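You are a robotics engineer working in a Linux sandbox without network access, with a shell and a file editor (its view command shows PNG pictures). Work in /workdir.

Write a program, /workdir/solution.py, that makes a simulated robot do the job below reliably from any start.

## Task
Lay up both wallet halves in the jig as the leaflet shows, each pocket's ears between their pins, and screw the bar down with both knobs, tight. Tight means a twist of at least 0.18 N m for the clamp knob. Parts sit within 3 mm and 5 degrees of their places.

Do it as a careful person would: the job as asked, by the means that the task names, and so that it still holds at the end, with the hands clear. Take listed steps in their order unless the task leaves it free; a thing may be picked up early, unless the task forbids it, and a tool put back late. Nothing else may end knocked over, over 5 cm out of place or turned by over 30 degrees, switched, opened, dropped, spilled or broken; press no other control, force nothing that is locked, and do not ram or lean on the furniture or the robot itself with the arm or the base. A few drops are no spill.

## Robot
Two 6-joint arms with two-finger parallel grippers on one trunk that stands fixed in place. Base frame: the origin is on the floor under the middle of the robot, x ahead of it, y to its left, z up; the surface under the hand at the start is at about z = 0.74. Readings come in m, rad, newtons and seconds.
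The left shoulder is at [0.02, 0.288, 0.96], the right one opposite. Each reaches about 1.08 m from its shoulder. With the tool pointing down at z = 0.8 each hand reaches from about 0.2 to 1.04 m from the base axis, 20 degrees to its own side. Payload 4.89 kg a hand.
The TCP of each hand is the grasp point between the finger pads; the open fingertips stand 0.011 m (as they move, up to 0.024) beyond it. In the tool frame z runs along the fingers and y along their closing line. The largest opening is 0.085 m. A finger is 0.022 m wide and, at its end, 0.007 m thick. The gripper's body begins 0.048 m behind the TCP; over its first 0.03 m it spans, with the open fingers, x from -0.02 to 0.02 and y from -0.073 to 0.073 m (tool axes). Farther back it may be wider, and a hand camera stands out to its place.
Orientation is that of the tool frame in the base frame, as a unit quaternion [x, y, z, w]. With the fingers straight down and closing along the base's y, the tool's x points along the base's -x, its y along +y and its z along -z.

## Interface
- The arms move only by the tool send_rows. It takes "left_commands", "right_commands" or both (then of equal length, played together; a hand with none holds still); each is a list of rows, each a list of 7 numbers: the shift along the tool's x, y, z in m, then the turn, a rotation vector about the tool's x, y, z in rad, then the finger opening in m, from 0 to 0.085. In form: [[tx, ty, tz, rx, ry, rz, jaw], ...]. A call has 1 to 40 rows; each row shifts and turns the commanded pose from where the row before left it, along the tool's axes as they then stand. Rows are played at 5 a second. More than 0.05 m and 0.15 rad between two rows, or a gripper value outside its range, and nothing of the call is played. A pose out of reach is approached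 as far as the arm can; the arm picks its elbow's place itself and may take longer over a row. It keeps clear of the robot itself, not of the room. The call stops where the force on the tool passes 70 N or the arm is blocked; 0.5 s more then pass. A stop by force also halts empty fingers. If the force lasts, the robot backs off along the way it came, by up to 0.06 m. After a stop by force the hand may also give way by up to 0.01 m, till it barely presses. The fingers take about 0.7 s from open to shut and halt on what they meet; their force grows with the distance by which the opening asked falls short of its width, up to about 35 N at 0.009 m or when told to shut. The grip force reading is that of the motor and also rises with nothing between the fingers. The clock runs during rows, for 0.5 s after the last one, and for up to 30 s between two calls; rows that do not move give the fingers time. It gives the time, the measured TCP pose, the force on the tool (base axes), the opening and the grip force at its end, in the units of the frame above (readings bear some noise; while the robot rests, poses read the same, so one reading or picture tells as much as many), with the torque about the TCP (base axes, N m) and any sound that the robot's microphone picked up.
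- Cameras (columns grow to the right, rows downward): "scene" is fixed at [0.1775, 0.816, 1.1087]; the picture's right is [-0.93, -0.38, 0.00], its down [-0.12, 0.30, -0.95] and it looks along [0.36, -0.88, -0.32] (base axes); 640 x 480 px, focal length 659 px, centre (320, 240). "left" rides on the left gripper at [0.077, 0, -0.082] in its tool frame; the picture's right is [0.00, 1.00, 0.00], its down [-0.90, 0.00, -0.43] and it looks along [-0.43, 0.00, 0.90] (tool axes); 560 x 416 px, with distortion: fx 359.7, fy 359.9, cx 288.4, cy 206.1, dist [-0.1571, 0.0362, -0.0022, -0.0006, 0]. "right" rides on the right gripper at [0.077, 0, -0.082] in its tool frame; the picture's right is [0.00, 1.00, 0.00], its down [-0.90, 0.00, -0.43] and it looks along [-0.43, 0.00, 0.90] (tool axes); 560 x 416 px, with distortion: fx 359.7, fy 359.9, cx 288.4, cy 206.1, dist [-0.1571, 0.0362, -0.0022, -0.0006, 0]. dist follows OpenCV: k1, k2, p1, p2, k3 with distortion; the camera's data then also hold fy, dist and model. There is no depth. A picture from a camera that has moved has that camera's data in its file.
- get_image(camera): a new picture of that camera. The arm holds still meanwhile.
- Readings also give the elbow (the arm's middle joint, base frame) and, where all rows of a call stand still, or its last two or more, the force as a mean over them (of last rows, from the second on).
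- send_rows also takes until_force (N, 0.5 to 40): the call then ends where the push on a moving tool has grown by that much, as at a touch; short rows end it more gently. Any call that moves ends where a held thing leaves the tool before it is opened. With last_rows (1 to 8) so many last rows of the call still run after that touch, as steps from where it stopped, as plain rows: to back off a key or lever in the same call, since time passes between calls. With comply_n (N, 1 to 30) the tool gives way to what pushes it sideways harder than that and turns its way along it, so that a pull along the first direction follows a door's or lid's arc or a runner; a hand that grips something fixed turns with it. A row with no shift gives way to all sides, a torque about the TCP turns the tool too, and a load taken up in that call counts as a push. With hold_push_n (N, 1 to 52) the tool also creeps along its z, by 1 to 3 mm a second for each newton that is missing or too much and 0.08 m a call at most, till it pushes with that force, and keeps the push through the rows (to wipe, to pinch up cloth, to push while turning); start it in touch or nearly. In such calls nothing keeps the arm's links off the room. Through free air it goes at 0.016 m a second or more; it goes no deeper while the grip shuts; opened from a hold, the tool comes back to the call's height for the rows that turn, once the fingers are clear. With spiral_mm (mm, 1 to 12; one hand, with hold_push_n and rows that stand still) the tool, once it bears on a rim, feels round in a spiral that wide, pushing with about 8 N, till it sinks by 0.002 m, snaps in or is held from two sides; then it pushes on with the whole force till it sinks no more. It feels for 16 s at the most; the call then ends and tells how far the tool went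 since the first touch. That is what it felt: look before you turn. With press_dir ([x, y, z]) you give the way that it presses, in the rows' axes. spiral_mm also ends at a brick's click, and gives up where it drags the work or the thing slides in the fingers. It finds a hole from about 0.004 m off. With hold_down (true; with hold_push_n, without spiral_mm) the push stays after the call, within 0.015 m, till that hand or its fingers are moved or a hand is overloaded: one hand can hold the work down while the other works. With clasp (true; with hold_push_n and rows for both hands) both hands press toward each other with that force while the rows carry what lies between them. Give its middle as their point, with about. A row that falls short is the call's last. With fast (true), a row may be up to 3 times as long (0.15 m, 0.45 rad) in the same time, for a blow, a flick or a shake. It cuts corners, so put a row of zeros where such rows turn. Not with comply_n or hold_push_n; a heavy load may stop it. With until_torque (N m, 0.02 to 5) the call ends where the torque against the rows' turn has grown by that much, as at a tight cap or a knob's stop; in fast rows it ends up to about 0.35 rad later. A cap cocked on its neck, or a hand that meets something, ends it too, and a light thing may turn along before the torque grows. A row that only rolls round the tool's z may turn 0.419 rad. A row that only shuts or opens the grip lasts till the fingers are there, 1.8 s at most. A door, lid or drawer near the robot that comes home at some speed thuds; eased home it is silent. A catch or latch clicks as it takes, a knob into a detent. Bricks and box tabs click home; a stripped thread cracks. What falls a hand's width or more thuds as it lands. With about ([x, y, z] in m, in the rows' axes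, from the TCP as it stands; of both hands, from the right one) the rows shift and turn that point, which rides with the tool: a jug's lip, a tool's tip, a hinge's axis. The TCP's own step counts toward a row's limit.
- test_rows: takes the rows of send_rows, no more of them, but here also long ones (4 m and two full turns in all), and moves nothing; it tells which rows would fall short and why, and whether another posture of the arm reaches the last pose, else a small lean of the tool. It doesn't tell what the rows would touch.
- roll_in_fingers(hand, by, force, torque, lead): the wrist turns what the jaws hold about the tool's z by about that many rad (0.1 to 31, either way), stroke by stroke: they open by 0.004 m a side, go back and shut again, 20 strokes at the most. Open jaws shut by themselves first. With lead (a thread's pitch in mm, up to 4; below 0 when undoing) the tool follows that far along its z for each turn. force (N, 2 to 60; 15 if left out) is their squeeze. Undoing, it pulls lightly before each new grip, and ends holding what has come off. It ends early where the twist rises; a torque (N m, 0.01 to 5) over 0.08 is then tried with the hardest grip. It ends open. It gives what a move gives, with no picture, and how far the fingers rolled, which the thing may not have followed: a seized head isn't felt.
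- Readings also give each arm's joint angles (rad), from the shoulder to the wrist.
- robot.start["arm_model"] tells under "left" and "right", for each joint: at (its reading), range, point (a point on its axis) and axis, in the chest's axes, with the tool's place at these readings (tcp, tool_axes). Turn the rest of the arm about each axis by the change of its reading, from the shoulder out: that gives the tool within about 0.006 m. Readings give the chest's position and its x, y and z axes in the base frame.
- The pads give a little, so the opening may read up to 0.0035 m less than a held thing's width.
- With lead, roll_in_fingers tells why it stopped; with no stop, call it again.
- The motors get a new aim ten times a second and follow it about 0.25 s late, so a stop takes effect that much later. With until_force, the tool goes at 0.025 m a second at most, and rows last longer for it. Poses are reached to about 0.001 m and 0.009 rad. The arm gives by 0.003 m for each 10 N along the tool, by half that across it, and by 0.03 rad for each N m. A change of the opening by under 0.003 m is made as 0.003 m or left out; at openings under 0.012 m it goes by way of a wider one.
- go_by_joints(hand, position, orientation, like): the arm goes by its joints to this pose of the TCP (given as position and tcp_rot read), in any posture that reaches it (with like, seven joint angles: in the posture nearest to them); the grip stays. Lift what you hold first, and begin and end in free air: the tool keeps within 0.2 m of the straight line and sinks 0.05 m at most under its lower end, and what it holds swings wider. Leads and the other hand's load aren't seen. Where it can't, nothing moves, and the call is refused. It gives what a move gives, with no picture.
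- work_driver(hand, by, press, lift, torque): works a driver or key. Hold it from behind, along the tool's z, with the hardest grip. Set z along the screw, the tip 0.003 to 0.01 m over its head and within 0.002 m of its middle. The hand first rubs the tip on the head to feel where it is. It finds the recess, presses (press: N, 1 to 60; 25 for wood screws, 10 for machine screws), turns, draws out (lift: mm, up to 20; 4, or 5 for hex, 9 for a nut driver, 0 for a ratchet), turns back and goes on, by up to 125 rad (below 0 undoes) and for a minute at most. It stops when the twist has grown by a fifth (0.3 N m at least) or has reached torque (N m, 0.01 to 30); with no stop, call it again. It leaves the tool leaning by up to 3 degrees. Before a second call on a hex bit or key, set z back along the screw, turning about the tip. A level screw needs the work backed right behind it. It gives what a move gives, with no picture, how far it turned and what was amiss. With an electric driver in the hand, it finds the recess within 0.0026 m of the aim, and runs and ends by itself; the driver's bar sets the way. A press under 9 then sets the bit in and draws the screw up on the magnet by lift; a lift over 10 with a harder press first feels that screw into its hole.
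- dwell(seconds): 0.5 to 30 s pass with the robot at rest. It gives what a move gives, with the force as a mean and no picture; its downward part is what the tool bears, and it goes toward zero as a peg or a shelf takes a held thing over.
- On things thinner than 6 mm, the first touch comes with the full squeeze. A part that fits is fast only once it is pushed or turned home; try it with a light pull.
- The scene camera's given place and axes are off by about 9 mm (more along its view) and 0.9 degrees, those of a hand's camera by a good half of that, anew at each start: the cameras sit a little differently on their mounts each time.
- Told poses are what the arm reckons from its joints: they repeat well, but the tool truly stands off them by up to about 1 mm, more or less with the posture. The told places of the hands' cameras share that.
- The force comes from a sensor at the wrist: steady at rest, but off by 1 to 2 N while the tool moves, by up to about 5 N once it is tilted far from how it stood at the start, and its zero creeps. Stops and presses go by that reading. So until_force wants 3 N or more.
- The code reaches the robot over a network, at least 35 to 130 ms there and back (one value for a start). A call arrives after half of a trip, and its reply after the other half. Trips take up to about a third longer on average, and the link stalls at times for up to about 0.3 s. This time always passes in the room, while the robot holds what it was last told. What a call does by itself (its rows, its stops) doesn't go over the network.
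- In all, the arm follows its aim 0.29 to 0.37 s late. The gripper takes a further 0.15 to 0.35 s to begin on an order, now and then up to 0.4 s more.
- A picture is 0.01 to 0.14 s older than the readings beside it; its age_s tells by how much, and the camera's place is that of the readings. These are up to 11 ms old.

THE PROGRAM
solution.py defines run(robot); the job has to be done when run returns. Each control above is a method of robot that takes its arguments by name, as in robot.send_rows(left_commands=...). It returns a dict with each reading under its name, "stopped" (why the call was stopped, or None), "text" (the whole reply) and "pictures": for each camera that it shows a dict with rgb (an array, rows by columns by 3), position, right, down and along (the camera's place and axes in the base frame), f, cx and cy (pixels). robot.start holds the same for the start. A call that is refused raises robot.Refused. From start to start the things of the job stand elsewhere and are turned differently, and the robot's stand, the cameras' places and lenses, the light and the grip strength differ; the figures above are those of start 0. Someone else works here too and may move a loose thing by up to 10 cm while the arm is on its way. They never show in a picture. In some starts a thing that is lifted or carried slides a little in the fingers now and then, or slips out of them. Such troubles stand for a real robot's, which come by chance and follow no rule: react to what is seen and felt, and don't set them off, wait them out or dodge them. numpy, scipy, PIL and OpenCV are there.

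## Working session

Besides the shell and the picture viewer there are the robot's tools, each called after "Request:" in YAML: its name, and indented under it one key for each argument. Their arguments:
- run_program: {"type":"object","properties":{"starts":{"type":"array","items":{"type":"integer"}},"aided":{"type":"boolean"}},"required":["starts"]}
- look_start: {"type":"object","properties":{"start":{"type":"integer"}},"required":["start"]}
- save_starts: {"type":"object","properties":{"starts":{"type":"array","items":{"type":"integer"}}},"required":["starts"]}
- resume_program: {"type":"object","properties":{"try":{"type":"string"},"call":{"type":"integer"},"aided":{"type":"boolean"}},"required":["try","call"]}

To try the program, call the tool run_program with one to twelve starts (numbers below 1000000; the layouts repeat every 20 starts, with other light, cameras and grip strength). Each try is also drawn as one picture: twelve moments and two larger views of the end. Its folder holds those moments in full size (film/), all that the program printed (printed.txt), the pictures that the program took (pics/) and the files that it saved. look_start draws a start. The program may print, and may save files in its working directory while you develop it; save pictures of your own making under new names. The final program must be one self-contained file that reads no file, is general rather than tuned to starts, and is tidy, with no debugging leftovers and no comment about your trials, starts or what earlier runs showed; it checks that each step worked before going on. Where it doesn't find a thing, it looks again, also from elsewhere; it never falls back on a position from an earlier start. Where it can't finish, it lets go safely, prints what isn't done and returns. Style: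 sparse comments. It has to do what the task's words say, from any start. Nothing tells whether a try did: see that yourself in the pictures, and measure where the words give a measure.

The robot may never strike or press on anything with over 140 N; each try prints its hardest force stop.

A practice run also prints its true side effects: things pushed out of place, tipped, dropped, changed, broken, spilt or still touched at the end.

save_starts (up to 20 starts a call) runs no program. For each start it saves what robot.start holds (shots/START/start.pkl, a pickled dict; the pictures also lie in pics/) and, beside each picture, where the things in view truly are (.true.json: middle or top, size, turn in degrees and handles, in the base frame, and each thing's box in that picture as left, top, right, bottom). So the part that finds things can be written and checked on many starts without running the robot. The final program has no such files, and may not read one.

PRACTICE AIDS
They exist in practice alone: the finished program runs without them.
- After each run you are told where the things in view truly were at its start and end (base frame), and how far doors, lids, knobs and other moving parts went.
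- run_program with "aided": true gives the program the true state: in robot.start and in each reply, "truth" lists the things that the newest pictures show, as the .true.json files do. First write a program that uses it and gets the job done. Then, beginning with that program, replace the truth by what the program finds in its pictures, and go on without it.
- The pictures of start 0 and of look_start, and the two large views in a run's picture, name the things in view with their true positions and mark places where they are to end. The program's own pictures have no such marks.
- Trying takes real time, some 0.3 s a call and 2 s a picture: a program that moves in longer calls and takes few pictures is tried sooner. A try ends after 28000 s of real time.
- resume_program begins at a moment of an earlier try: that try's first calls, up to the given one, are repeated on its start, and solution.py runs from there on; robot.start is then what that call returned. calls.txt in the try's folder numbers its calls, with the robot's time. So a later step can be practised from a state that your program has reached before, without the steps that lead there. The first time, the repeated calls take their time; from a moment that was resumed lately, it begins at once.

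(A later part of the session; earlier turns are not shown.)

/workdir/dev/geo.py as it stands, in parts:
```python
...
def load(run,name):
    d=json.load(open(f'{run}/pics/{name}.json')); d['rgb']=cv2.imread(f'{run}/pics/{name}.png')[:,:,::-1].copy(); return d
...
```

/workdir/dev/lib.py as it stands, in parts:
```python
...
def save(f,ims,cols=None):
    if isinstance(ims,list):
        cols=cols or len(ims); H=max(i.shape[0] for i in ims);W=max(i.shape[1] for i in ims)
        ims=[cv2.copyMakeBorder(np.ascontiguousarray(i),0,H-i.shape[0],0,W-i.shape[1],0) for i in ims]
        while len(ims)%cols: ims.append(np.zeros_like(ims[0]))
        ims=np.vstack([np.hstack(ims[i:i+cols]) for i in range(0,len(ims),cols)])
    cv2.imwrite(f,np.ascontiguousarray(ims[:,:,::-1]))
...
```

Request:
run_program:
  starts: [250,251,252,253,254,255,256,257,258,259]

```text
start 250: the program ran to its end; ended at 983 s after 340 calls; force stops 0; side effects: none; picture: runs/051_start250/film.png
truly, at the start (base frame, m): wallet jig middle [0.575, 0.02, 0.77], turned -90.0 degrees; black lining middle [0.568, 0.433, 0.759], turned -89.0 degrees; tan skived pocket middle [0.435, 0.329, 0.759], turned -89.0 degrees; natural skived pocket middle [0.437, 0.227, 0.759], turned -89.0 degrees; tan skived pocket middle [0.434, 0.431, 0.759], turned -89.0 degrees; red tooled pocket middle [0.549, 0.331, 0.759], turned -89.0 degrees; black lining middle [0.569, -0.412, 0.759], turned -86.0 degrees; tan skived pocket middle [0.436, -0.422, 0.759], turned -86.0 degrees; natural skived pocket middle [0.42, -0.218, 0.759], turned -86.0 degrees; tan skived pocket middle [0.428, -0.32, 0.759], turned -86.0 degrees; red tooled pocket middle [0.542, -0.311, 0.759], turned -86.0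 degrees; clamp bar middle [0.667, -0.302, 0.757], turned -86.0 degrees; clamp knob middle [0.551, 0.229, 0.757], turned -89.0 degrees; clamp knob middle [0.521, -0.204, 0.757], turned 119.0 degrees; parts board middle [0.53, -0.312, 0.749], turned -86.0 degrees; wallet leaflet middle [0.821, -0.001, 0.873], turned -91.0 degrees
truly, at the end (base frame, m): wallet jig middle [0.574, 0.021, 0.77], turned -90.0 degrees; black lining middle [0.576, 0.076, 0.768], turned -90.0 degrees; tan skived pocket middle [0.557, 0.077, 0.773], turned -91.0 degrees; natural skived pocket middle [0.571, 0.077, 0.771], turned -90.0 degrees; tan skived pocket middle [0.586, 0.077, 0.769], turned -90.0 degrees; red tooled pocket middle [0.548, 0.077, 0.774], turned -90.0 degrees; black lining middle [0.576, -0.035, 0.768], turned -90.0 degrees; tan skived pocket middle [0.584, -0.036, 0.769], turned -90.0 degrees; natural skived pocket middle [0.57, -0.036, 0.771], turned -90.0 degrees; tan skived pocket middle [0.556, -0.036, 0.772], turned -90.0 degrees; red tooled pocket middle [0.546, -0.035, 0.774], turned -90.0 degrees; clamp bar middle [0.552, 0.021, 0.783], turned -90.0 degrees; clamp knob middle [0.552, 0.131, 0.799], turned -118.0 degrees; clamp knob middle [0.551, -0.089, 0.799], turned 102.0 degrees; parts board middle [0.53, -0.312, 0.749], turned -86.0 degrees; parts board middle [0.537, 0.331, 0.749], turned -89.0 degrees

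start 251: the program ran to its end; ended at 956 s after 340 calls; force stops 0; side effects: none; picture: runs/051_start251/film.png
truly, at the start (base frame, m): wallet jig middle [0.725, 0.02, 0.77], turned -90.0 degrees; black lining middle [0.73, 0.419, 0.759], turned -90.0 degrees; tan skived pocket middle [0.596, 0.317, 0.759], turned -90.0 degrees; natural skived pocket middle [0.596, 0.215, 0.759], turned -90.0 degrees; tan skived pocket middle [0.596, 0.419, 0.759], turned -90.0 degrees; red tooled pocket middle [0.71, 0.317, 0.759], turned -90.0 degrees; black lining middle [0.7, -0.404, 0.759], turned -92.0 degrees; tan skived pocket middle [0.566, -0.399, 0.759], turned -92.0 degrees; natural skived pocket middle [0.574, -0.195, 0.759], turned -92.0 degrees; tan skived pocket middle [0.57, -0.297, 0.759], turned -92.0 degrees; red tooled pocket middle [0.684, -0.301, 0.759], turned -92.0 degrees; clamp bar middle [0.81, -0.306, 0.757], turned -92.0 degrees; clamp knob middle [0.71, 0.215, 0.757], turned -90.0 degrees; clamp knob middle [0.688, -0.2, 0.757], turned -92.0 degrees; parts board middle [0.698, 0.317, 0.749], turned -90.0 degrees; parts board middle [0.672, -0.301, 0.749], turned -92.0 degrees
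truly, at the end (base frame, m): wallet jig middle [0.724, 0.02, 0.77], turned -90.0 degrees; black lining middle [0.726, 0.076, 0.768], turned -90.0 degrees; tan skived pocket middle [0.707, 0.075, 0.772], turned -89.0 degrees; natural skived pocket middle [0.721, 0.075, 0.771], turned -89.0 degrees; tan skived pocket middle [0.735, 0.075, 0.769], turned -90.0 degrees; red tooled pocket middle [0.697, 0.076, 0.774], turned -89.0 degrees; black lining middle [0.726, -0.036, 0.768], turned -90.0 degrees; tan skived pocket middle [0.734, -0.037, 0.769], turned -90.0 degrees; natural skived pocket middle [0.721, -0.037, 0.771], turned -90.0 degrees; tan skived pocket middle [0.707, -0.037, 0.773], turned -89.0 degrees; red tooled pocket middle [0.696, -0.036, 0.774], turned -90.0 degrees; clamp bar middle [0.702, 0.02, 0.783], turned -90.0 degrees; clamp knob middle [0.702, 0.13, 0.799], turned -120.0 degrees; clamp knob middle [0.702, -0.09, 0.799], turned -129.0 degrees; parts board middle [0.672, -0.301, 0.749], turned -92.0 degrees; parts board middle [0.698, 0.317, 0.749], turned -90.0 degrees

start 252: the program ran to its end; ended at 992 s after 351 calls; force stops 0; side effects: none; picture: runs/051_start252/film.png
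truly, at the start (base frame, m): wallet jig middle [0.625, 0.02, 0.77], turned -90.0 degrees; black lining middle [0.614, 0.43, 0.759], turned -93.0 degrees; tan skived pocket middle [0.475, 0.335, 0.759], turned -93.0 degrees; natural skived pocket middle [0.47, 0.233, 0.759], turned -93.0 degrees; tan skived pocket middle [0.48, 0.437, 0.759], turned -93.0 degrees; red tooled pocket middle [0.589, 0.329, 0.759], turned -93.0 degrees; black lining middle [0.621, -0.39, 0.759], turned -91.0 degrees; tan skived pocket middle [0.487, -0.388, 0.759], turned -91.0 degrees; natural skived pocket middle [0.489, -0.184, 0.759], turned -91.0 degrees; tan skived pocket middle [0.488, -0.286, 0.759], turned -91.0 degrees; red tooled pocket middle [0.602, -0.287, 0.759], turned -91.0 degrees; clamp bar middle [0.728, -0.289, 0.757], turned -91.0 degrees; clamp knob middle [0.584, 0.227, 0.757], turned -93.0 degrees; clamp knob middle [0.603, -0.185, 0.757], turned -91.0 degrees; parts board middle [0.577, 0.33, 0.749], turned -93.0 degrees; parts board middle [0.59, -0.287, 0.749], turned -91.0 degrees
truly, at the end (base frame, m): wallet jig middle [0.624, 0.021, 0.77], turned -90.0 degrees; black lining middle [0.626, 0.077, 0.768], turned -90.0 degrees; tan skived pocket middle [0.607, 0.076, 0.773], turned -90.0 degrees; natural skived pocket middle [0.621, 0.076, 0.771], turned -90.0 degrees; tan skived pocket middle [0.635, 0.077, 0.769], turned -90.0 degrees; red tooled pocket middle [0.597, 0.076, 0.774], turned -90.0 degrees; black lining middle [0.626, -0.035, 0.768], turned -90.0 degrees; tan skived pocket middle [0.634, -0.037, 0.77], turned -90.0 degrees; natural skived pocket middle [0.621, -0.037, 0.771], turned -89.0 degrees; tan skived pocket middle [0.607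, -0.037, 0.772], turned -89.0 degrees; red tooled pocket middle [0.597, -0.036, 0.774], turned -90.0 degrees; clamp bar middle [0.602, 0.021, 0.783], turned -90.0 degrees; clamp knob middle [0.602, 0.131, 0.799], turned -169.0 degrees; clamp knob middle [0.602, -0.089, 0.799], turned -122.0 degrees; parts board middle [0.577, 0.33, 0.749], turned -93.0 degrees; parts board middle [0.59, -0.287, 0.749], turned -91.0 degrees

start 253: the program ran to its end; ended at 986 s after 348 calls; force stops 0; side effects: none; picture: runs/051_start253/film.png
truly, at the start (base frame, m): wallet jig middle [0.575, 0.02, 0.77], turned -90.0 degrees; black lining middle [0.566, 0.419, 0.759], turned -90.0 degrees; tan skived pocket middle [0.432, 0.317, 0.759], turned -90.0 degrees; natural skived pocket middle [0.431, 0.215, 0.759], turned -90.0 degrees; tan skived pocket middle [0.432, 0.419, 0.759], turned -90.0 degrees; red tooled pocket middle [0.546, 0.317, 0.759], turned -90.0 degrees; black lining middle [0.578, -0.392, 0.759], turned -91.0 degrees; tan skived pocket middle [0.444, -0.39, 0.759], turned -91.0 degrees; natural skived pocket middle [0.447, -0.186, 0.759], turned -91.0 degrees; tan skived pocket middle [0.446, -0.288, 0.759], turned -91.0 degrees; red tooled pocket middle [0.56, -0.289, 0.759], turned -91.0 degrees; clamp bar middle [0.686, -0.291, 0.757], turned -91.0 degrees; clamp knob middle [0.545, 0.215, 0.757], turned -90.0 degrees; clamp knob middle [0.561, -0.187, 0.757], turned -91.0 degrees; parts board middle [0.548, -0.289, 0.749], turned -91.0 degrees; parts board middle [0.534, 0.317, 0.749], turned -90.0 degrees
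truly, at the end (base frame, m): wallet jig middle [0.574, 0.02, 0.77], turned -90.0 degrees; black lining middle [0.577, 0.076, 0.768], turned -90.0 degrees; tan skived pocket middle [0.558, 0.076, 0.773], turned -90.0 degrees; natural skived pocket middle [0.572, 0.076, 0.771], turned -90.0 degrees; tan skived pocket middle [0.586, 0.076, 0.769], turned -90.0 degrees; red tooled pocket middle [0.548, 0.076, 0.774], turned -90.0 degrees; black lining middle [0.577, -0.036, 0.768], turned -90.0 degrees; tan skived pocket middle [0.558, -0.036, 0.773], turned -90.0 degrees; natural skived pocket middle [0.572, -0.036, 0.771], turned -90.0 degrees; tan skived pocket middle [0.586, -0.036, 0.769], turned -90.0 degrees; red tooled pocket middle [0.547, -0.036, 0.774], turned -90.0 degrees; clamp bar middle [0.552, 0.019, 0.783], turned -90.0 degrees; clamp knob middle [0.552, 0.13, 0.799], turned -121.0 degrees; clamp knob middle [0.553, -0.09, 0.799], turned -131.0 degrees; parts board middle [0.534, 0.317, 0.749], turned -90.0 degrees; parts board middle [0.548, -0.289, 0.749], turned -91.0 degrees

start 254: the program ran to its end; ended at 944 s after 340 calls; force stops 0; side effects: none; picture: runs/051_start254/film.png
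truly, at the start (base frame, m): wallet jig middle [0.525, 0.02, 0.77], turned -90.0 degrees; black lining middle [0.52, 0.423, 0.759], turned -90.0 degrees; tan skived pocket middle [0.386, 0.321, 0.759], turned -90.0 degrees; natural skived pocket middle [0.386, 0.219, 0.759], turned -90.0 degrees; tan skived pocket middle [0.386, 0.423, 0.759], turned -90.0 degrees; red tooled pocket middle [0.5, 0.321, 0.759], turned -90.0 degrees; black lining middle [0.532, -0.387, 0.759], turned -90.0 degrees; tan skived pocket middle [0.398, -0.387, 0.759], turned -90.0 degrees; natural skived pocket middle [0.398, -0.183, 0.759], turned -90.0 degrees; tan skived pocket middle [0.398, -0.285, 0.759], turned -90.0 degrees; red tooled pocket middle [0.512, -0.285, 0.759], turned -90.0 degrees; clamp bar middle [0.638, -0.285, 0.757], turned -90.0 degrees; clamp knob middle [0.5, 0.219, 0.757], turned -90.0 degrees; clamp knob middle [0.512, -0.183, 0.757], turned -90.0 degrees; parts board middle [0.488, 0.321, 0.749], turned -90.0 degrees; parts board middle [0.5, -0.285, 0.749], turned -90.0 degrees
truly, at the end (base frame, m): wallet jig middle [0.525, 0.02, 0.77], turned -90.0 degrees; black lining middle [0.526, 0.076, 0.768], turned -90.0 degrees; tan skived pocket middle [0.536, 0.076, 0.769], turned -90.0 degrees; natural skived pocket middle [0.522, 0.076, 0.771], turned -90.0 degrees; tan skived pocket middle [0.508, 0.077, 0.773], turned -90.0 degrees; red tooled pocket middle [0.498, 0.076, 0.774], turned -90.0 degrees; black lining middle [0.527, -0.036, 0.768], turned -90.0 degrees; tan skived pocket middle [0.508, -0.036, 0.773], turned -90.0 degrees; natural skived pocket middle [0.522, -0.035, 0.771], turned -90.0 degrees; tan skived pocket middle [0.536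, -0.035, 0.769], turned -90.0 degrees; red tooled pocket middle [0.498, -0.036, 0.774], turned -90.0 degrees; clamp bar middle [0.503, 0.02, 0.783], turned -90.0 degrees; clamp knob middle [0.503, 0.13, 0.799], turned -121.0 degrees; clamp knob middle [0.503, -0.09, 0.799], turned -120.0 degrees; parts board middle [0.488, 0.321, 0.749], turned -90.0 degrees; parts board middle [0.5, -0.285, 0.749], turned -90.0 degrees

start 255: the program ran to its end; ended at 1001 s after 346 calls; force stops 0; side effects: none; picture: runs/051_start255/film.png
truly, at the start (base frame, m): wallet jig middle [0.625, 0.02, 0.77], turned -90.0 degrees; black lining middle [0.628, 0.431, 0.759], turned -94.0 degrees; tan skived pocket middle [0.487, 0.339, 0.759], turned -94.0 degrees; natural skived pocket middle [0.479, 0.238, 0.759], turned -94.0 degrees; tan skived pocket middle [0.494, 0.441, 0.759], turned -94.0 degrees; red tooled pocket middle [0.6, 0.331, 0.759], turned -94.0 degrees; black lining middle [0.61, -0.406, 0.759], turned -91.0 degrees; tan skived pocket middle [0.476, -0.403, 0.759], turned -91.0 degrees; natural skived pocket middle [0.481, -0.199, 0.759], turned -91.0 degrees; tan skived pocket middle [0.478, -0.301, 0.759], turned -91.0 degrees; red tooled pocket middle [0.592, -0.303, 0.759], turned -91.0 degrees; clamp bar middle [0.718, -0.306, 0.757], turned -91.0 degrees; clamp knob middle [0.593, 0.229, 0.757], turned -94.0 degrees; clamp knob middle [0.595, -0.201, 0.757], turned -91.0 degrees; parts board middle [0.589, 0.332, 0.749], turned -94.0 degrees; parts board middle [0.58, -0.303, 0.749], turned -91.0 degrees
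truly, at the end (base frame, m): wallet jig middle [0.624, 0.02, 0.77], turned -90.0 degrees; black lining middle [0.626, 0.076, 0.768], turned -90.0 degrees; tan skived pocket middle [0.607, 0.076, 0.773], turned -90.0 degrees; natural skived pocket middle [0.622, 0.076, 0.771], turned -90.0 degrees; tan skived pocket middle [0.636, 0.076, 0.769], turned -90.0 degrees; red tooled pocket middle [0.597, 0.076, 0.774], turned -90.0 degrees; black lining middle [0.626, -0.035, 0.768], turned -90.0 degrees; tan skived pocket middle [0.635, -0.037, 0.769], turned -90.0 degrees; natural skived pocket middle [0.621, -0.037, 0.771], turned -90.0 degrees; tan skived pocket middle [0.607, -0.037, 0.773], turned -90.0 degrees; red tooled pocket middle [0.597, -0.036, 0.774], turned -90.0 degrees; clamp bar middle [0.603, 0.02, 0.783], turned -90.0 degrees; clamp knob middle [0.602, 0.13, 0.799], turned -125.0 degrees; clamp knob middle [0.602, -0.09, 0.799], turned -121.0 degrees; parts board middle [0.58, -0.303, 0.749], turned -91.0 degrees; parts board middle [0.589, 0.332, 0.749], turned -94.0 degrees

start 256: the program ran to its end; ended at 1018 s after 353 calls; force stops 0; side effects: none; picture: runs/051_start256/film.png
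truly, at the start (base frame, m): wallet jig middle [0.575, 0.02, 0.77], turned -90.0 degrees; black lining middle [0.579, 0.444, 0.759], turned -92.0 degrees; tan skived pocket middle [0.442, 0.347, 0.759], turned -92.0 degrees; natural skived pocket middle [0.438, 0.245, 0.759], turned -92.0 degrees; tan skived pocket middle [0.445, 0.449, 0.759], turned -92.0 degrees; red tooled pocket middle [0.555, 0.343, 0.759], turned -92.0 degrees; black lining middle [0.562, -0.411, 0.759], turned -88.0 degrees; tan skived pocket middle [0.428, -0.415, 0.759], turned -88.0 degrees; natural skived pocket middle [0.421, -0.212, 0.759], turned -88.0 degrees; tan skived pocket middle [0.425, -0.314, 0.759], turned -88.0 degrees; red tooled pocket middle [0.539, -0.31, 0.759], turned -88.0 degrees; clamp bar middle [0.664, -0.305, 0.757], turned -88.0 degrees; clamp knob middle [0.552, 0.241, 0.757], turned -92.0 degrees; clamp knob middle [0.535, -0.208, 0.757], turned -88.0 degrees; parts board middle [0.527, -0.31, 0.749], turned -88.0 degrees; parts board middle [0.543, 0.343, 0.749], turned -92.0 degrees
truly, at the end (base frame, m): wallet jig middle [0.574, 0.02, 0.77], turned -90.0 degrees; black lining middle [0.577, 0.076, 0.768], turned -90.0 degrees; tan skived pocket middle [0.586, 0.076, 0.769], turned -90.0 degrees; natural skived pocket middle [0.572, 0.076, 0.771], turned -90.0 degrees; tan skived pocket middle [0.558, 0.076, 0.773], turned -90.0 degrees; red tooled pocket middle [0.548, 0.076, 0.774], turned -90.0 degrees; black lining middle [0.577, -0.036, 0.768], turned -90.0 degrees; tan skived pocket middle [0.558, -0.036, 0.773], turned -90.0 degrees; natural skived pocket middle [0.572, -0.036, 0.771], turned -90.0 degrees; tan skived pocket middle [0.585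, -0.036, 0.769], turned -90.0 degrees; red tooled pocket middle [0.547, -0.036, 0.774], turned -90.0 degrees; clamp bar middle [0.552, 0.019, 0.783], turned -90.0 degrees; clamp knob middle [0.552, 0.13, 0.799], turned -123.0 degrees; clamp knob middle [0.552, -0.09, 0.799], turned -124.0 degrees; parts board middle [0.527, -0.31, 0.749], turned -88.0 degrees; parts board middle [0.543, 0.343, 0.749], turned -92.0 degrees

start 257: the program ran to its end; ended at 1003 s after 351 calls; force stops 0; side effects: none; picture: runs/051_start257/film.png
truly, at the start (base frame, m): wallet jig middle [0.575, -0.03, 0.77], turned -90.0 degrees; black lining middle [0.563, 0.393, 0.759], turned -92.0 degrees; tan skived pocket middle [0.427, 0.295, 0.759], turned -92.0 degrees; natural skived pocket middle [0.424, 0.193, 0.759], turned -92.0 degrees; tan skived pocket middle [0.429, 0.397, 0.759], turned -92.0 degrees; red tooled pocket middle [0.54, 0.292, 0.759], turned -92.0 degrees; black lining middle [0.558, -0.454, 0.759], turned -93.0 degrees; tan skived pocket middle [0.425, -0.446, 0.759], turned -93.0 degrees; natural skived pocket middle [0.437, -0.242, 0.759], turned -93.0 degrees; tan skived pocket middle [0.431, -0.344, 0.759], turned -93.0 degrees; red tooled pocket middle [0.545, -0.351, 0.759], turned -93.0 degrees; clamp bar middle [0.67, -0.359, 0.757], turned -93.0 degrees; clamp knob middle [0.538, 0.19, 0.757], turned -92.0 degrees; clamp knob middle [0.538, -0.241, 0.757], turned -63.0 degrees; parts board middle [0.529, 0.292, 0.749], turned -92.0 degrees; parts board middle [0.533, -0.35, 0.749], turned -93.0 degrees
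truly, at the end (base frame, m): wallet jig middle [0.574, -0.03, 0.77], turned -90.0 degrees; black lining middle [0.576, 0.026, 0.768], turned -90.0 degrees; tan skived pocket middle [0.586, 0.026, 0.769], turned -90.0 degrees; natural skived pocket middle [0.572, 0.027, 0.771], turned -90.0 degrees; tan skived pocket middle [0.557, 0.026, 0.773], turned -90.0 degrees; red tooled pocket middle [0.548, 0.026, 0.774], turned -90.0 degrees; black lining middle [0.576, -0.085, 0.768], turned -90.0 degrees; tan skived pocket middle [0.557, -0.087, 0.773], turned -90.0 degrees; natural skived pocket middle [0.571, -0.087, 0.771], turned -90.0 degrees; tan skived pocket middle [0.584, -0.087, 0.769], turned -90.0 degrees; red tooled pocket middle [0.547, -0.086, 0.774], turned -90.0 degrees; clamp bar middle [0.552, -0.03, 0.783], turned -90.0 degrees; clamp knob middle [0.552, 0.08, 0.799], turned -167.0 degrees; clamp knob middle [0.552, -0.14, 0.799], turned -77.0 degrees; parts board middle [0.533, -0.35, 0.749], turned -93.0 degrees; parts board middle [0.529, 0.292, 0.749], turned -92.0 degrees

start 258: the program ran to its end; ended at 976 s after 351 calls; force stops 0; side effects: none; picture: runs/051_start258/film.png
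truly, at the start (base frame, m): wallet jig middle [0.725, 0.02, 0.77], turned -90.0 degrees; black lining middle [0.729, 0.441, 0.759], turned -93.0 degrees; tan skived pocket middle [0.59, 0.347, 0.759], turned -93.0 degrees; natural skived pocket middle [0.584, 0.245, 0.759], turned -93.0 degrees; tan skived pocket middle [0.596, 0.449, 0.759], turned -93.0 degrees; red tooled pocket middle [0.703, 0.34, 0.759], turned -93.0 degrees; black lining middle [0.71, -0.396, 0.759], turned -92.0 degrees; tan skived pocket middle [0.576, -0.391, 0.759], turned -92.0 degrees; natural skived pocket middle [0.585, -0.187, 0.759], turned -92.0 degrees; tan skived pocket middle [0.581, -0.289, 0.759], turned -92.0 degrees; red tooled pocket middle [0.695, -0.294, 0.759], turned -92.0 degrees; clamp bar middle [0.82, -0.299, 0.757], turned -92.0 degrees; clamp knob middle [0.697, 0.238, 0.757], turned -93.0 degrees; clamp knob middle [0.695, -0.18, 0.757], turned -103.0 degrees; parts board middle [0.683, -0.293, 0.749], turned -92.0 degrees; parts board middle [0.691, 0.341, 0.749], turned -93.0 degrees
truly, at the end (base frame, m): wallet jig middle [0.724, 0.021, 0.77], turned -90.0 degrees; black lining middle [0.727, 0.077, 0.768], turned -90.0 degrees; tan skived pocket middle [0.707, 0.076, 0.773], turned -89.0 degrees; natural skived pocket middle [0.721, 0.076, 0.771], turned -90.0 degrees; tan skived pocket middle [0.735, 0.076, 0.769], turned -90.0 degrees; red tooled pocket middle [0.697, 0.076, 0.774], turned -90.0 degrees; black lining middle [0.726, -0.035, 0.768], turned -90.0 degrees; tan skived pocket middle [0.735, -0.036, 0.769], turned -89.0 degrees; natural skived pocket middle [0.721, -0.037, 0.771], turned -89.0 degrees; tan skived pocket middle [0.707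, -0.037, 0.773], turned -89.0 degrees; red tooled pocket middle [0.697, -0.036, 0.774], turned -90.0 degrees; clamp bar middle [0.702, 0.021, 0.783], turned -90.0 degrees; clamp knob middle [0.703, 0.131, 0.799], turned -122.0 degrees; clamp knob middle [0.702, -0.089, 0.799], turned -120.0 degrees; parts board middle [0.683, -0.293, 0.749], turned -92.0 degrees; parts board middle [0.691, 0.341, 0.749], turned -93.0 degrees

start 259: the program ran to its end; ended at 979 s after 340 calls; force stops 0; side effects: none; picture: runs/051_start259/film.png
truly, at the start (base frame, m): wallet jig middle [0.675, -0.08, 0.77], turned -90.0 degrees; black lining middle [0.675, 0.327, 0.759], turned -89.0 degrees; tan skived pocket middle [0.543, 0.222, 0.759], turned -89.0 degrees; natural skived pocket middle [0.545, 0.12, 0.759], turned -89.0 degrees; tan skived pocket middle [0.541, 0.324, 0.759], turned -89.0 degrees; red tooled pocket middle [0.657, 0.224, 0.759], turned -89.0 degrees; black lining middle [0.665, -0.488, 0.759], turned -89.0 degrees; tan skived pocket middle [0.531, -0.491, 0.759], turned -89.0 degrees; natural skived pocket middle [0.526, -0.287, 0.759], turned -89.0 degrees; tan skived pocket middle [0.528, -0.389, 0.759], turned -89.0 degrees; red tooled pocket middle [0.642, -0.386, 0.759], turned -89.0 degrees; clamp bar middle [0.768, -0.384, 0.757], turned -89.0 degrees; clamp knob middle [0.659, 0.122, 0.757], turned -89.0 degrees; clamp knob middle [0.622, -0.294, 0.757], turned -145.0 degrees; parts board middle [0.645, 0.224, 0.749], turned -89.0 degrees; parts board middle [0.63, -0.387, 0.749], turned -89.0 degrees
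truly, at the end (base frame, m): wallet jig middle [0.674, -0.079, 0.77], turned -90.0 degrees; black lining middle [0.676, -0.024, 0.768], turned -90.0 degrees; tan skived pocket middle [0.658, -0.024, 0.773], turned -90.0 degrees; natural skived pocket middle [0.672, -0.023, 0.771], turned -90.0 degrees; tan skived pocket middle [0.686, -0.023, 0.769], turned -90.0 degrees; red tooled pocket middle [0.648, -0.023, 0.774], turned -90.0 degrees; black lining middle [0.676, -0.135, 0.768], turned -90.0 degrees; tan skived pocket middle [0.685, -0.135, 0.769], turned -90.0 degrees; natural skived pocket middle [0.672, -0.135, 0.771], turned -90.0 degrees; tan skived pocket middle [0.657, -0.135, 0.773], turned -90.0 degrees; red tooled pocket middle [0.648, -0.135, 0.774], turned -90.0 degrees; clamp bar middle [0.652, -0.08, 0.783], turned -90.0 degrees; clamp knob middle [0.652, 0.031, 0.799], turned -105.0 degrees; clamp knob middle [0.652, -0.189, 0.799], turned -164.0 degrees; parts board middle [0.63, -0.387, 0.749], turned -89.0 degrees; parts board middle [0.645, 0.224, 0.749], turned -89.0 degrees
```

```bash
cd /workdir/runs && cat 050_*/printed.txt 051_*/printed.txt | wc -c; cmp ../solution.py ../dev/final_v2.py && echo same; python - <<'EOF'
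import glob, json, numpy as np, os
for d in sorted(glob.glob('05[01]_start*')):
    fs = sorted(f for f in glob.glob(d+'/pics/*.json') if 'true' not in f)
    seq=''
    for f in fs:
        j=json.load(open(f)); 
        if 'scene' in f: continue
        z=j['position'][2]
        c = 'O' if z>1.13 else ('h' if z>0.905 else '.')
        seq += c if 'left' in f else c.replace('O','Q')
    calls=[l.split()[-1] for l in open(d+'/calls.txt') if l.strip()]
    print(d[-3:], len(calls), 'pics', len(seq), 'overviews', seq.count('O')+seq.count('Q'), 'rolls', calls.count('roll_in_fingers'), seq[12:])
EOF
```

```text
0
same
240 350 pics 113 overviews 18 rolls 10 hhOh.h..hQh.h..hOh.h..hQh.h..hOh.h..hQh.h..hOh.h..hQh.h..hOh.h..hQh.h..hQh.hh.hOh.OOh.hhhhhhQh.hhhhhh
241 340 pics 109 overviews 17 rolls 10 hhOh.h..hQh.h..hOh.h..hQh.h..hOh.h..hQh.h..hOh.h..hQh.h..hOh.h..hQh.h..hQh.hh.hOh.hhhhhhQh.hhhhhh
242 346 pics 112 overviews 15 rolls 10 hhOh.hh..hQh.h..hOh.h..hQh.h..hOh.h..hQh.h..hOh.h..hQh.hh..hOh.hhh.hQh.h..hQh.hh.hOh.hhhhhhQh.hhhhhh
243 359 pics 116 overviews 19 rolls 10 hhOh.OOh.h..hQh.h..hOh.h..hQh.h..hOh.hh..hQh..h..hOh.h..hQh.h..hOh.h..hQh.h..hQh.hhh.hOh.hhhhhhQh.hhhhhh
244 342 pics 110 overviews 15 rolls 10 hhOh.h..hQh.h..hOh.h..hQh.h..hOh.h..hQh.h..hOh.hh..hQh.h..hOh.h..hQh.h..hQh.hh.hOh.hhhhhhQh.hhhhhh
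245 344 pics 111 overviews 16 rolls 10 hhOh.h..hQh.h..hOh.h..hQh.h..hOh.h..hQh.h..hOh.h..hQh.h..hOh.h..hQh.h..hQh.hh.hOh.hhhhhhQh.hhhhhhhh
246 340 pics 109 overviews 16 rolls 10 hhOh.h..hQh.h..hOh.h..hQh.h..hOh.h..hQh.h..hOh.h..hQh.h..hOh.h..hQh.h..hQh.hh.hOh.hhhhhhQh.hhhhhh
247 345 pics 109 overviews 16 rolls 10 hhOh.h..hQh.h..hOh.h..hQh.h..hOh.h..hQh.h..hOh.h..hQh.h..hOh.h..hQh.h..hQh.hh.hOh.hhhhhhQh.hhhhhh
248 340 pics 109 overviews 16 rolls 10 hhOh.h..hQh.h..hOh.h..hQh.h..hOh.h..hQh.h..hOh.h..hQh.h..hOh.h..hQh.h..hQh.hh.hOh.hhhhhhQh.hhhhhh
249 349 pics 111 overviews 17 rolls 10 hhOh.h..hQh.h..hOh.hh..hQh.h..hOh.h..hQh.h..hOh.h..hQh.hh..hOh.h..hQh.h..hQh.hh.hOh.hhhhhhQh.hhhhhh
250 340 pics 109 overviews 16 rolls 10 hhOh.h..hQh.h..hOh.h..hQh.h..hOh.h..hQh.h..hOh.h..hQh.h..hOh.h..hQh.h..hQh.hh.hOh.hhhhhhQh.hhhhhh
251 340 pics 109 overviews 16 rolls 10 hhOh.h..hQh.h..hOh.h..hQh.h..hOh.h..hQh.h..hOh.h..hQh.h..hOh.h..hQh.h..hQh.hh.hOh.hh.hhhQh.hhhhhh
252 351 pics 113 overviews 17 rolls 10 hhOh.h..hQh.h..hOh.h..hQh.h..hOh.h..hQh.h..hOh.h..hQh.h..hOh.h..hQh.h..hQh.hh.hOh.OOh.hhhhhhQh.hhhhhh
253 348 pics 113 overviews 15 rolls 10 hhOh.hh..hQh.h..hOh.hh..hQh.h..hOh.h..hQh.h..hOh.h..hQh.h..hOh.hh...hQh.h..hQh.hh.hOh.hhhhhhQh.hhhhhh
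254 340 pics 109 overviews 15 rolls 10 hhOh.h..hQh.h..hOh.h..hQh.h..hOh.h..hQh.h..hOh.h..hQh.h..hOh.h..hQh.h..hQh.hh.hOh.hhhhhhQh.hhhhhh
255 346 pics 112 overviews 15 rolls 10 hhOh.h..hQh.h..hOh.hh..hQh.h..hOh.hh..hQh.h..hOh.h..hQh.h..hOh.h..hQh.hh..hQh.hh.hOh.hhhhhhQh.hhhhhh
256 353 pics 114 overviews 18 rolls 10 hhOh.h..hQh.h..hOh.h..hQh.h..hOh.h...hQh.h..hOh.h..hQh.h..hOh.h..hQh.h..hQh.QQh.hh.hOh.hhhhhhQh.hhhhhh
257 351 pics 113 overviews 17 rolls 10 hhOh.h..hQh.h..hOh.h..hQh.h..hOh.h..hQh.h..hOh.h..hQh.h..hOh.h..hQh.h..hQh.hh.hOh.OOh.hhhhhhQh.hhhhhh
258 351 pics 113 overviews 18 rolls 10 hhOh.h..hQh.h..hOh.h..hQh.h..hOh.h..hQh.h...hOh.h..hQh.h..hOh.h..hQh.h..hQhQQh.hh.hOh.hhhhhhQh.hhhhhh
259 340 pics 109 overviews 15 rolls 10 hhOh.h..hQh.h..hOh.h..hQh.h..hOh.h..hQh.h..hOh.h..hQh.h..hOh.h..hQh.h..hQh.hh.hOh.hhhhhhQh.hhhhhh
```

View /workdir/runs/050_start243/film.png

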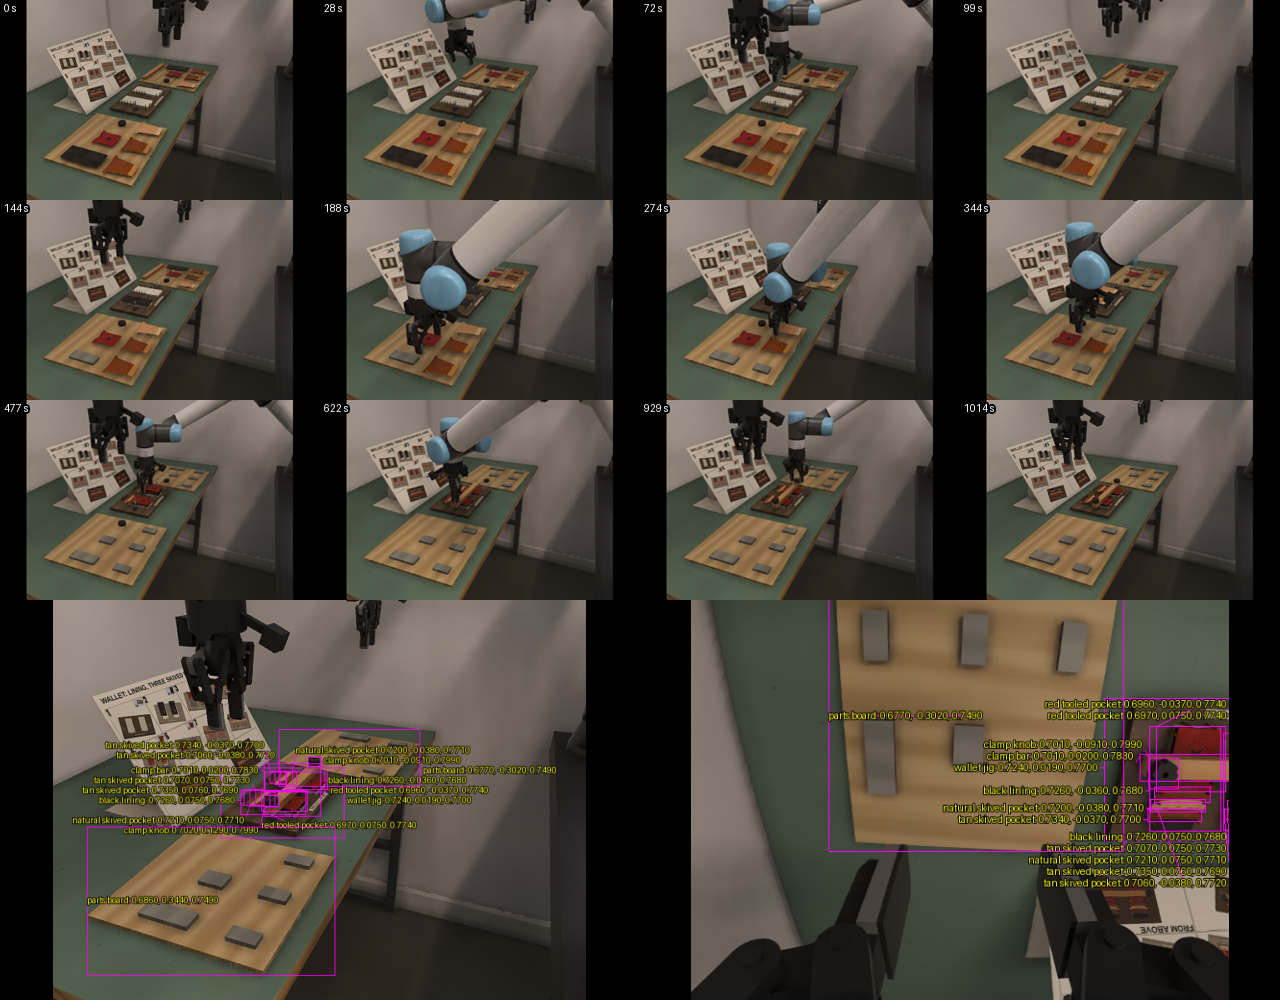

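```bash
cd /workdir/runs && python - <<'EOF'
import glob, json, numpy as np, os, re
from PIL import Image, ImageDraw
rows=[]
for d in ['050_start240','050_start243','051_start252','051_start256','051_start257','051_start258']:
    fs = sorted(f for f in glob.glob(d+'/pics/*.json') if 'true' not in f and 'scene' not in f)
    z=[json.load(open(f))['position'][2] for f in fs]
    k=[i for i in range(14,len(z)-1) if z[i]>1.1 and z[i+1]>1.1][0]
    a=max(i for i in range(k) if z[i]>1.1)
    calls=[l.split() for l in open(d+'/calls.txt') if l.strip()]
    gi=[i for i,c in enumerate(calls) if c[-1]=='get_image']
    off=len(fs)-len(gi)
    print(d, ' '.join(c[1]+c[-1][0] for c in calls[gi[a-off]:gi[k-off]+1]))
    pick=[a,a+1,k-1,k+1,k+3]
    rows.append([(d[-3:]+' '+os.path.basename(fs[i])[:-5], fs[i][:-5]+'.png') for i in pick])
W,H=336,250
m=Image.new('RGB',(W*5,H*len(rows)))
for r,row in enumerate(rows):
    for c,(t,f) in enumerate(row):
        im=Image.open(f).convert('RGB').resize((W,H)); ImageDraw.Draw(im).text((3,3),t,fill=(255,255,0)); m.paste(im,(c*W,r*H))
m.save('/workdir/dev/second_picks.png')
EOF
```

```text
050_start240 484.9g 488.9s 489.0g 491.3s 493.7s 493.8g 496.9s 500.0s 500.1g
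050_start243 77.4g 81.8s 81.9g 84.3s 86.8s 86.8g 89.1s 91.2s 92.3s 93.8s 98.5s 98.6g
051_start252 500.1g 504.3s 504.4g 506.8s 509.3s 509.4g 512.4s 515.5s 515.5g
051_start256 473.3g 479.3s 479.4g 481.9s 484.4s 485.7s 485.9g 488.8s 493.8s 493.9g
051_start257 502.0g 506.2s 506.3g 508.9s 511.5s 511.6g 514.7s 518.0s 518.1g
051_start258 445.8g 451.4s 451.5g 453.9s 456.0s 458.5s 463.1s 463.2g
```

View /workdir/dev/second_picks.png

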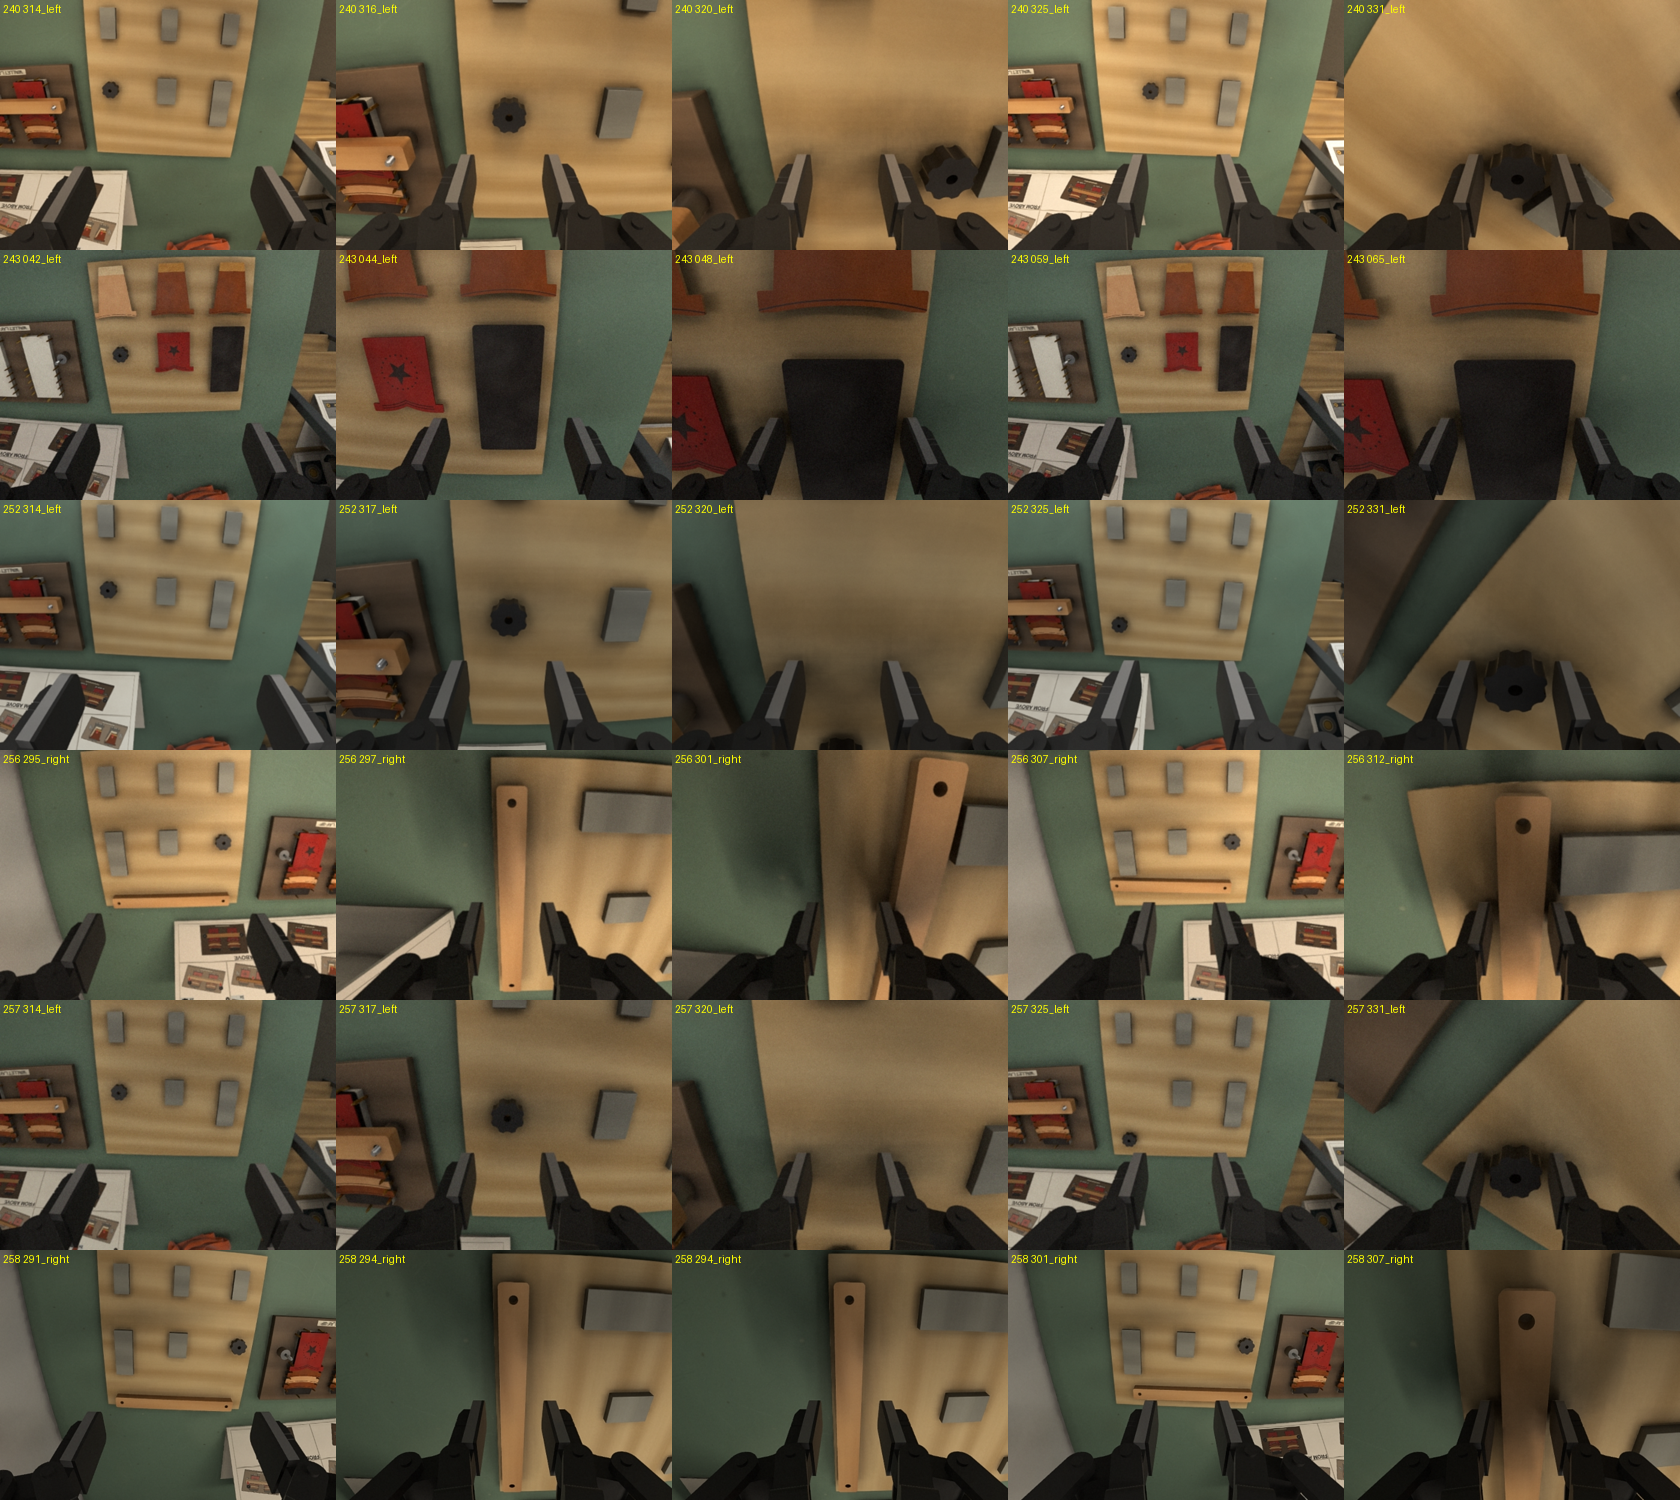

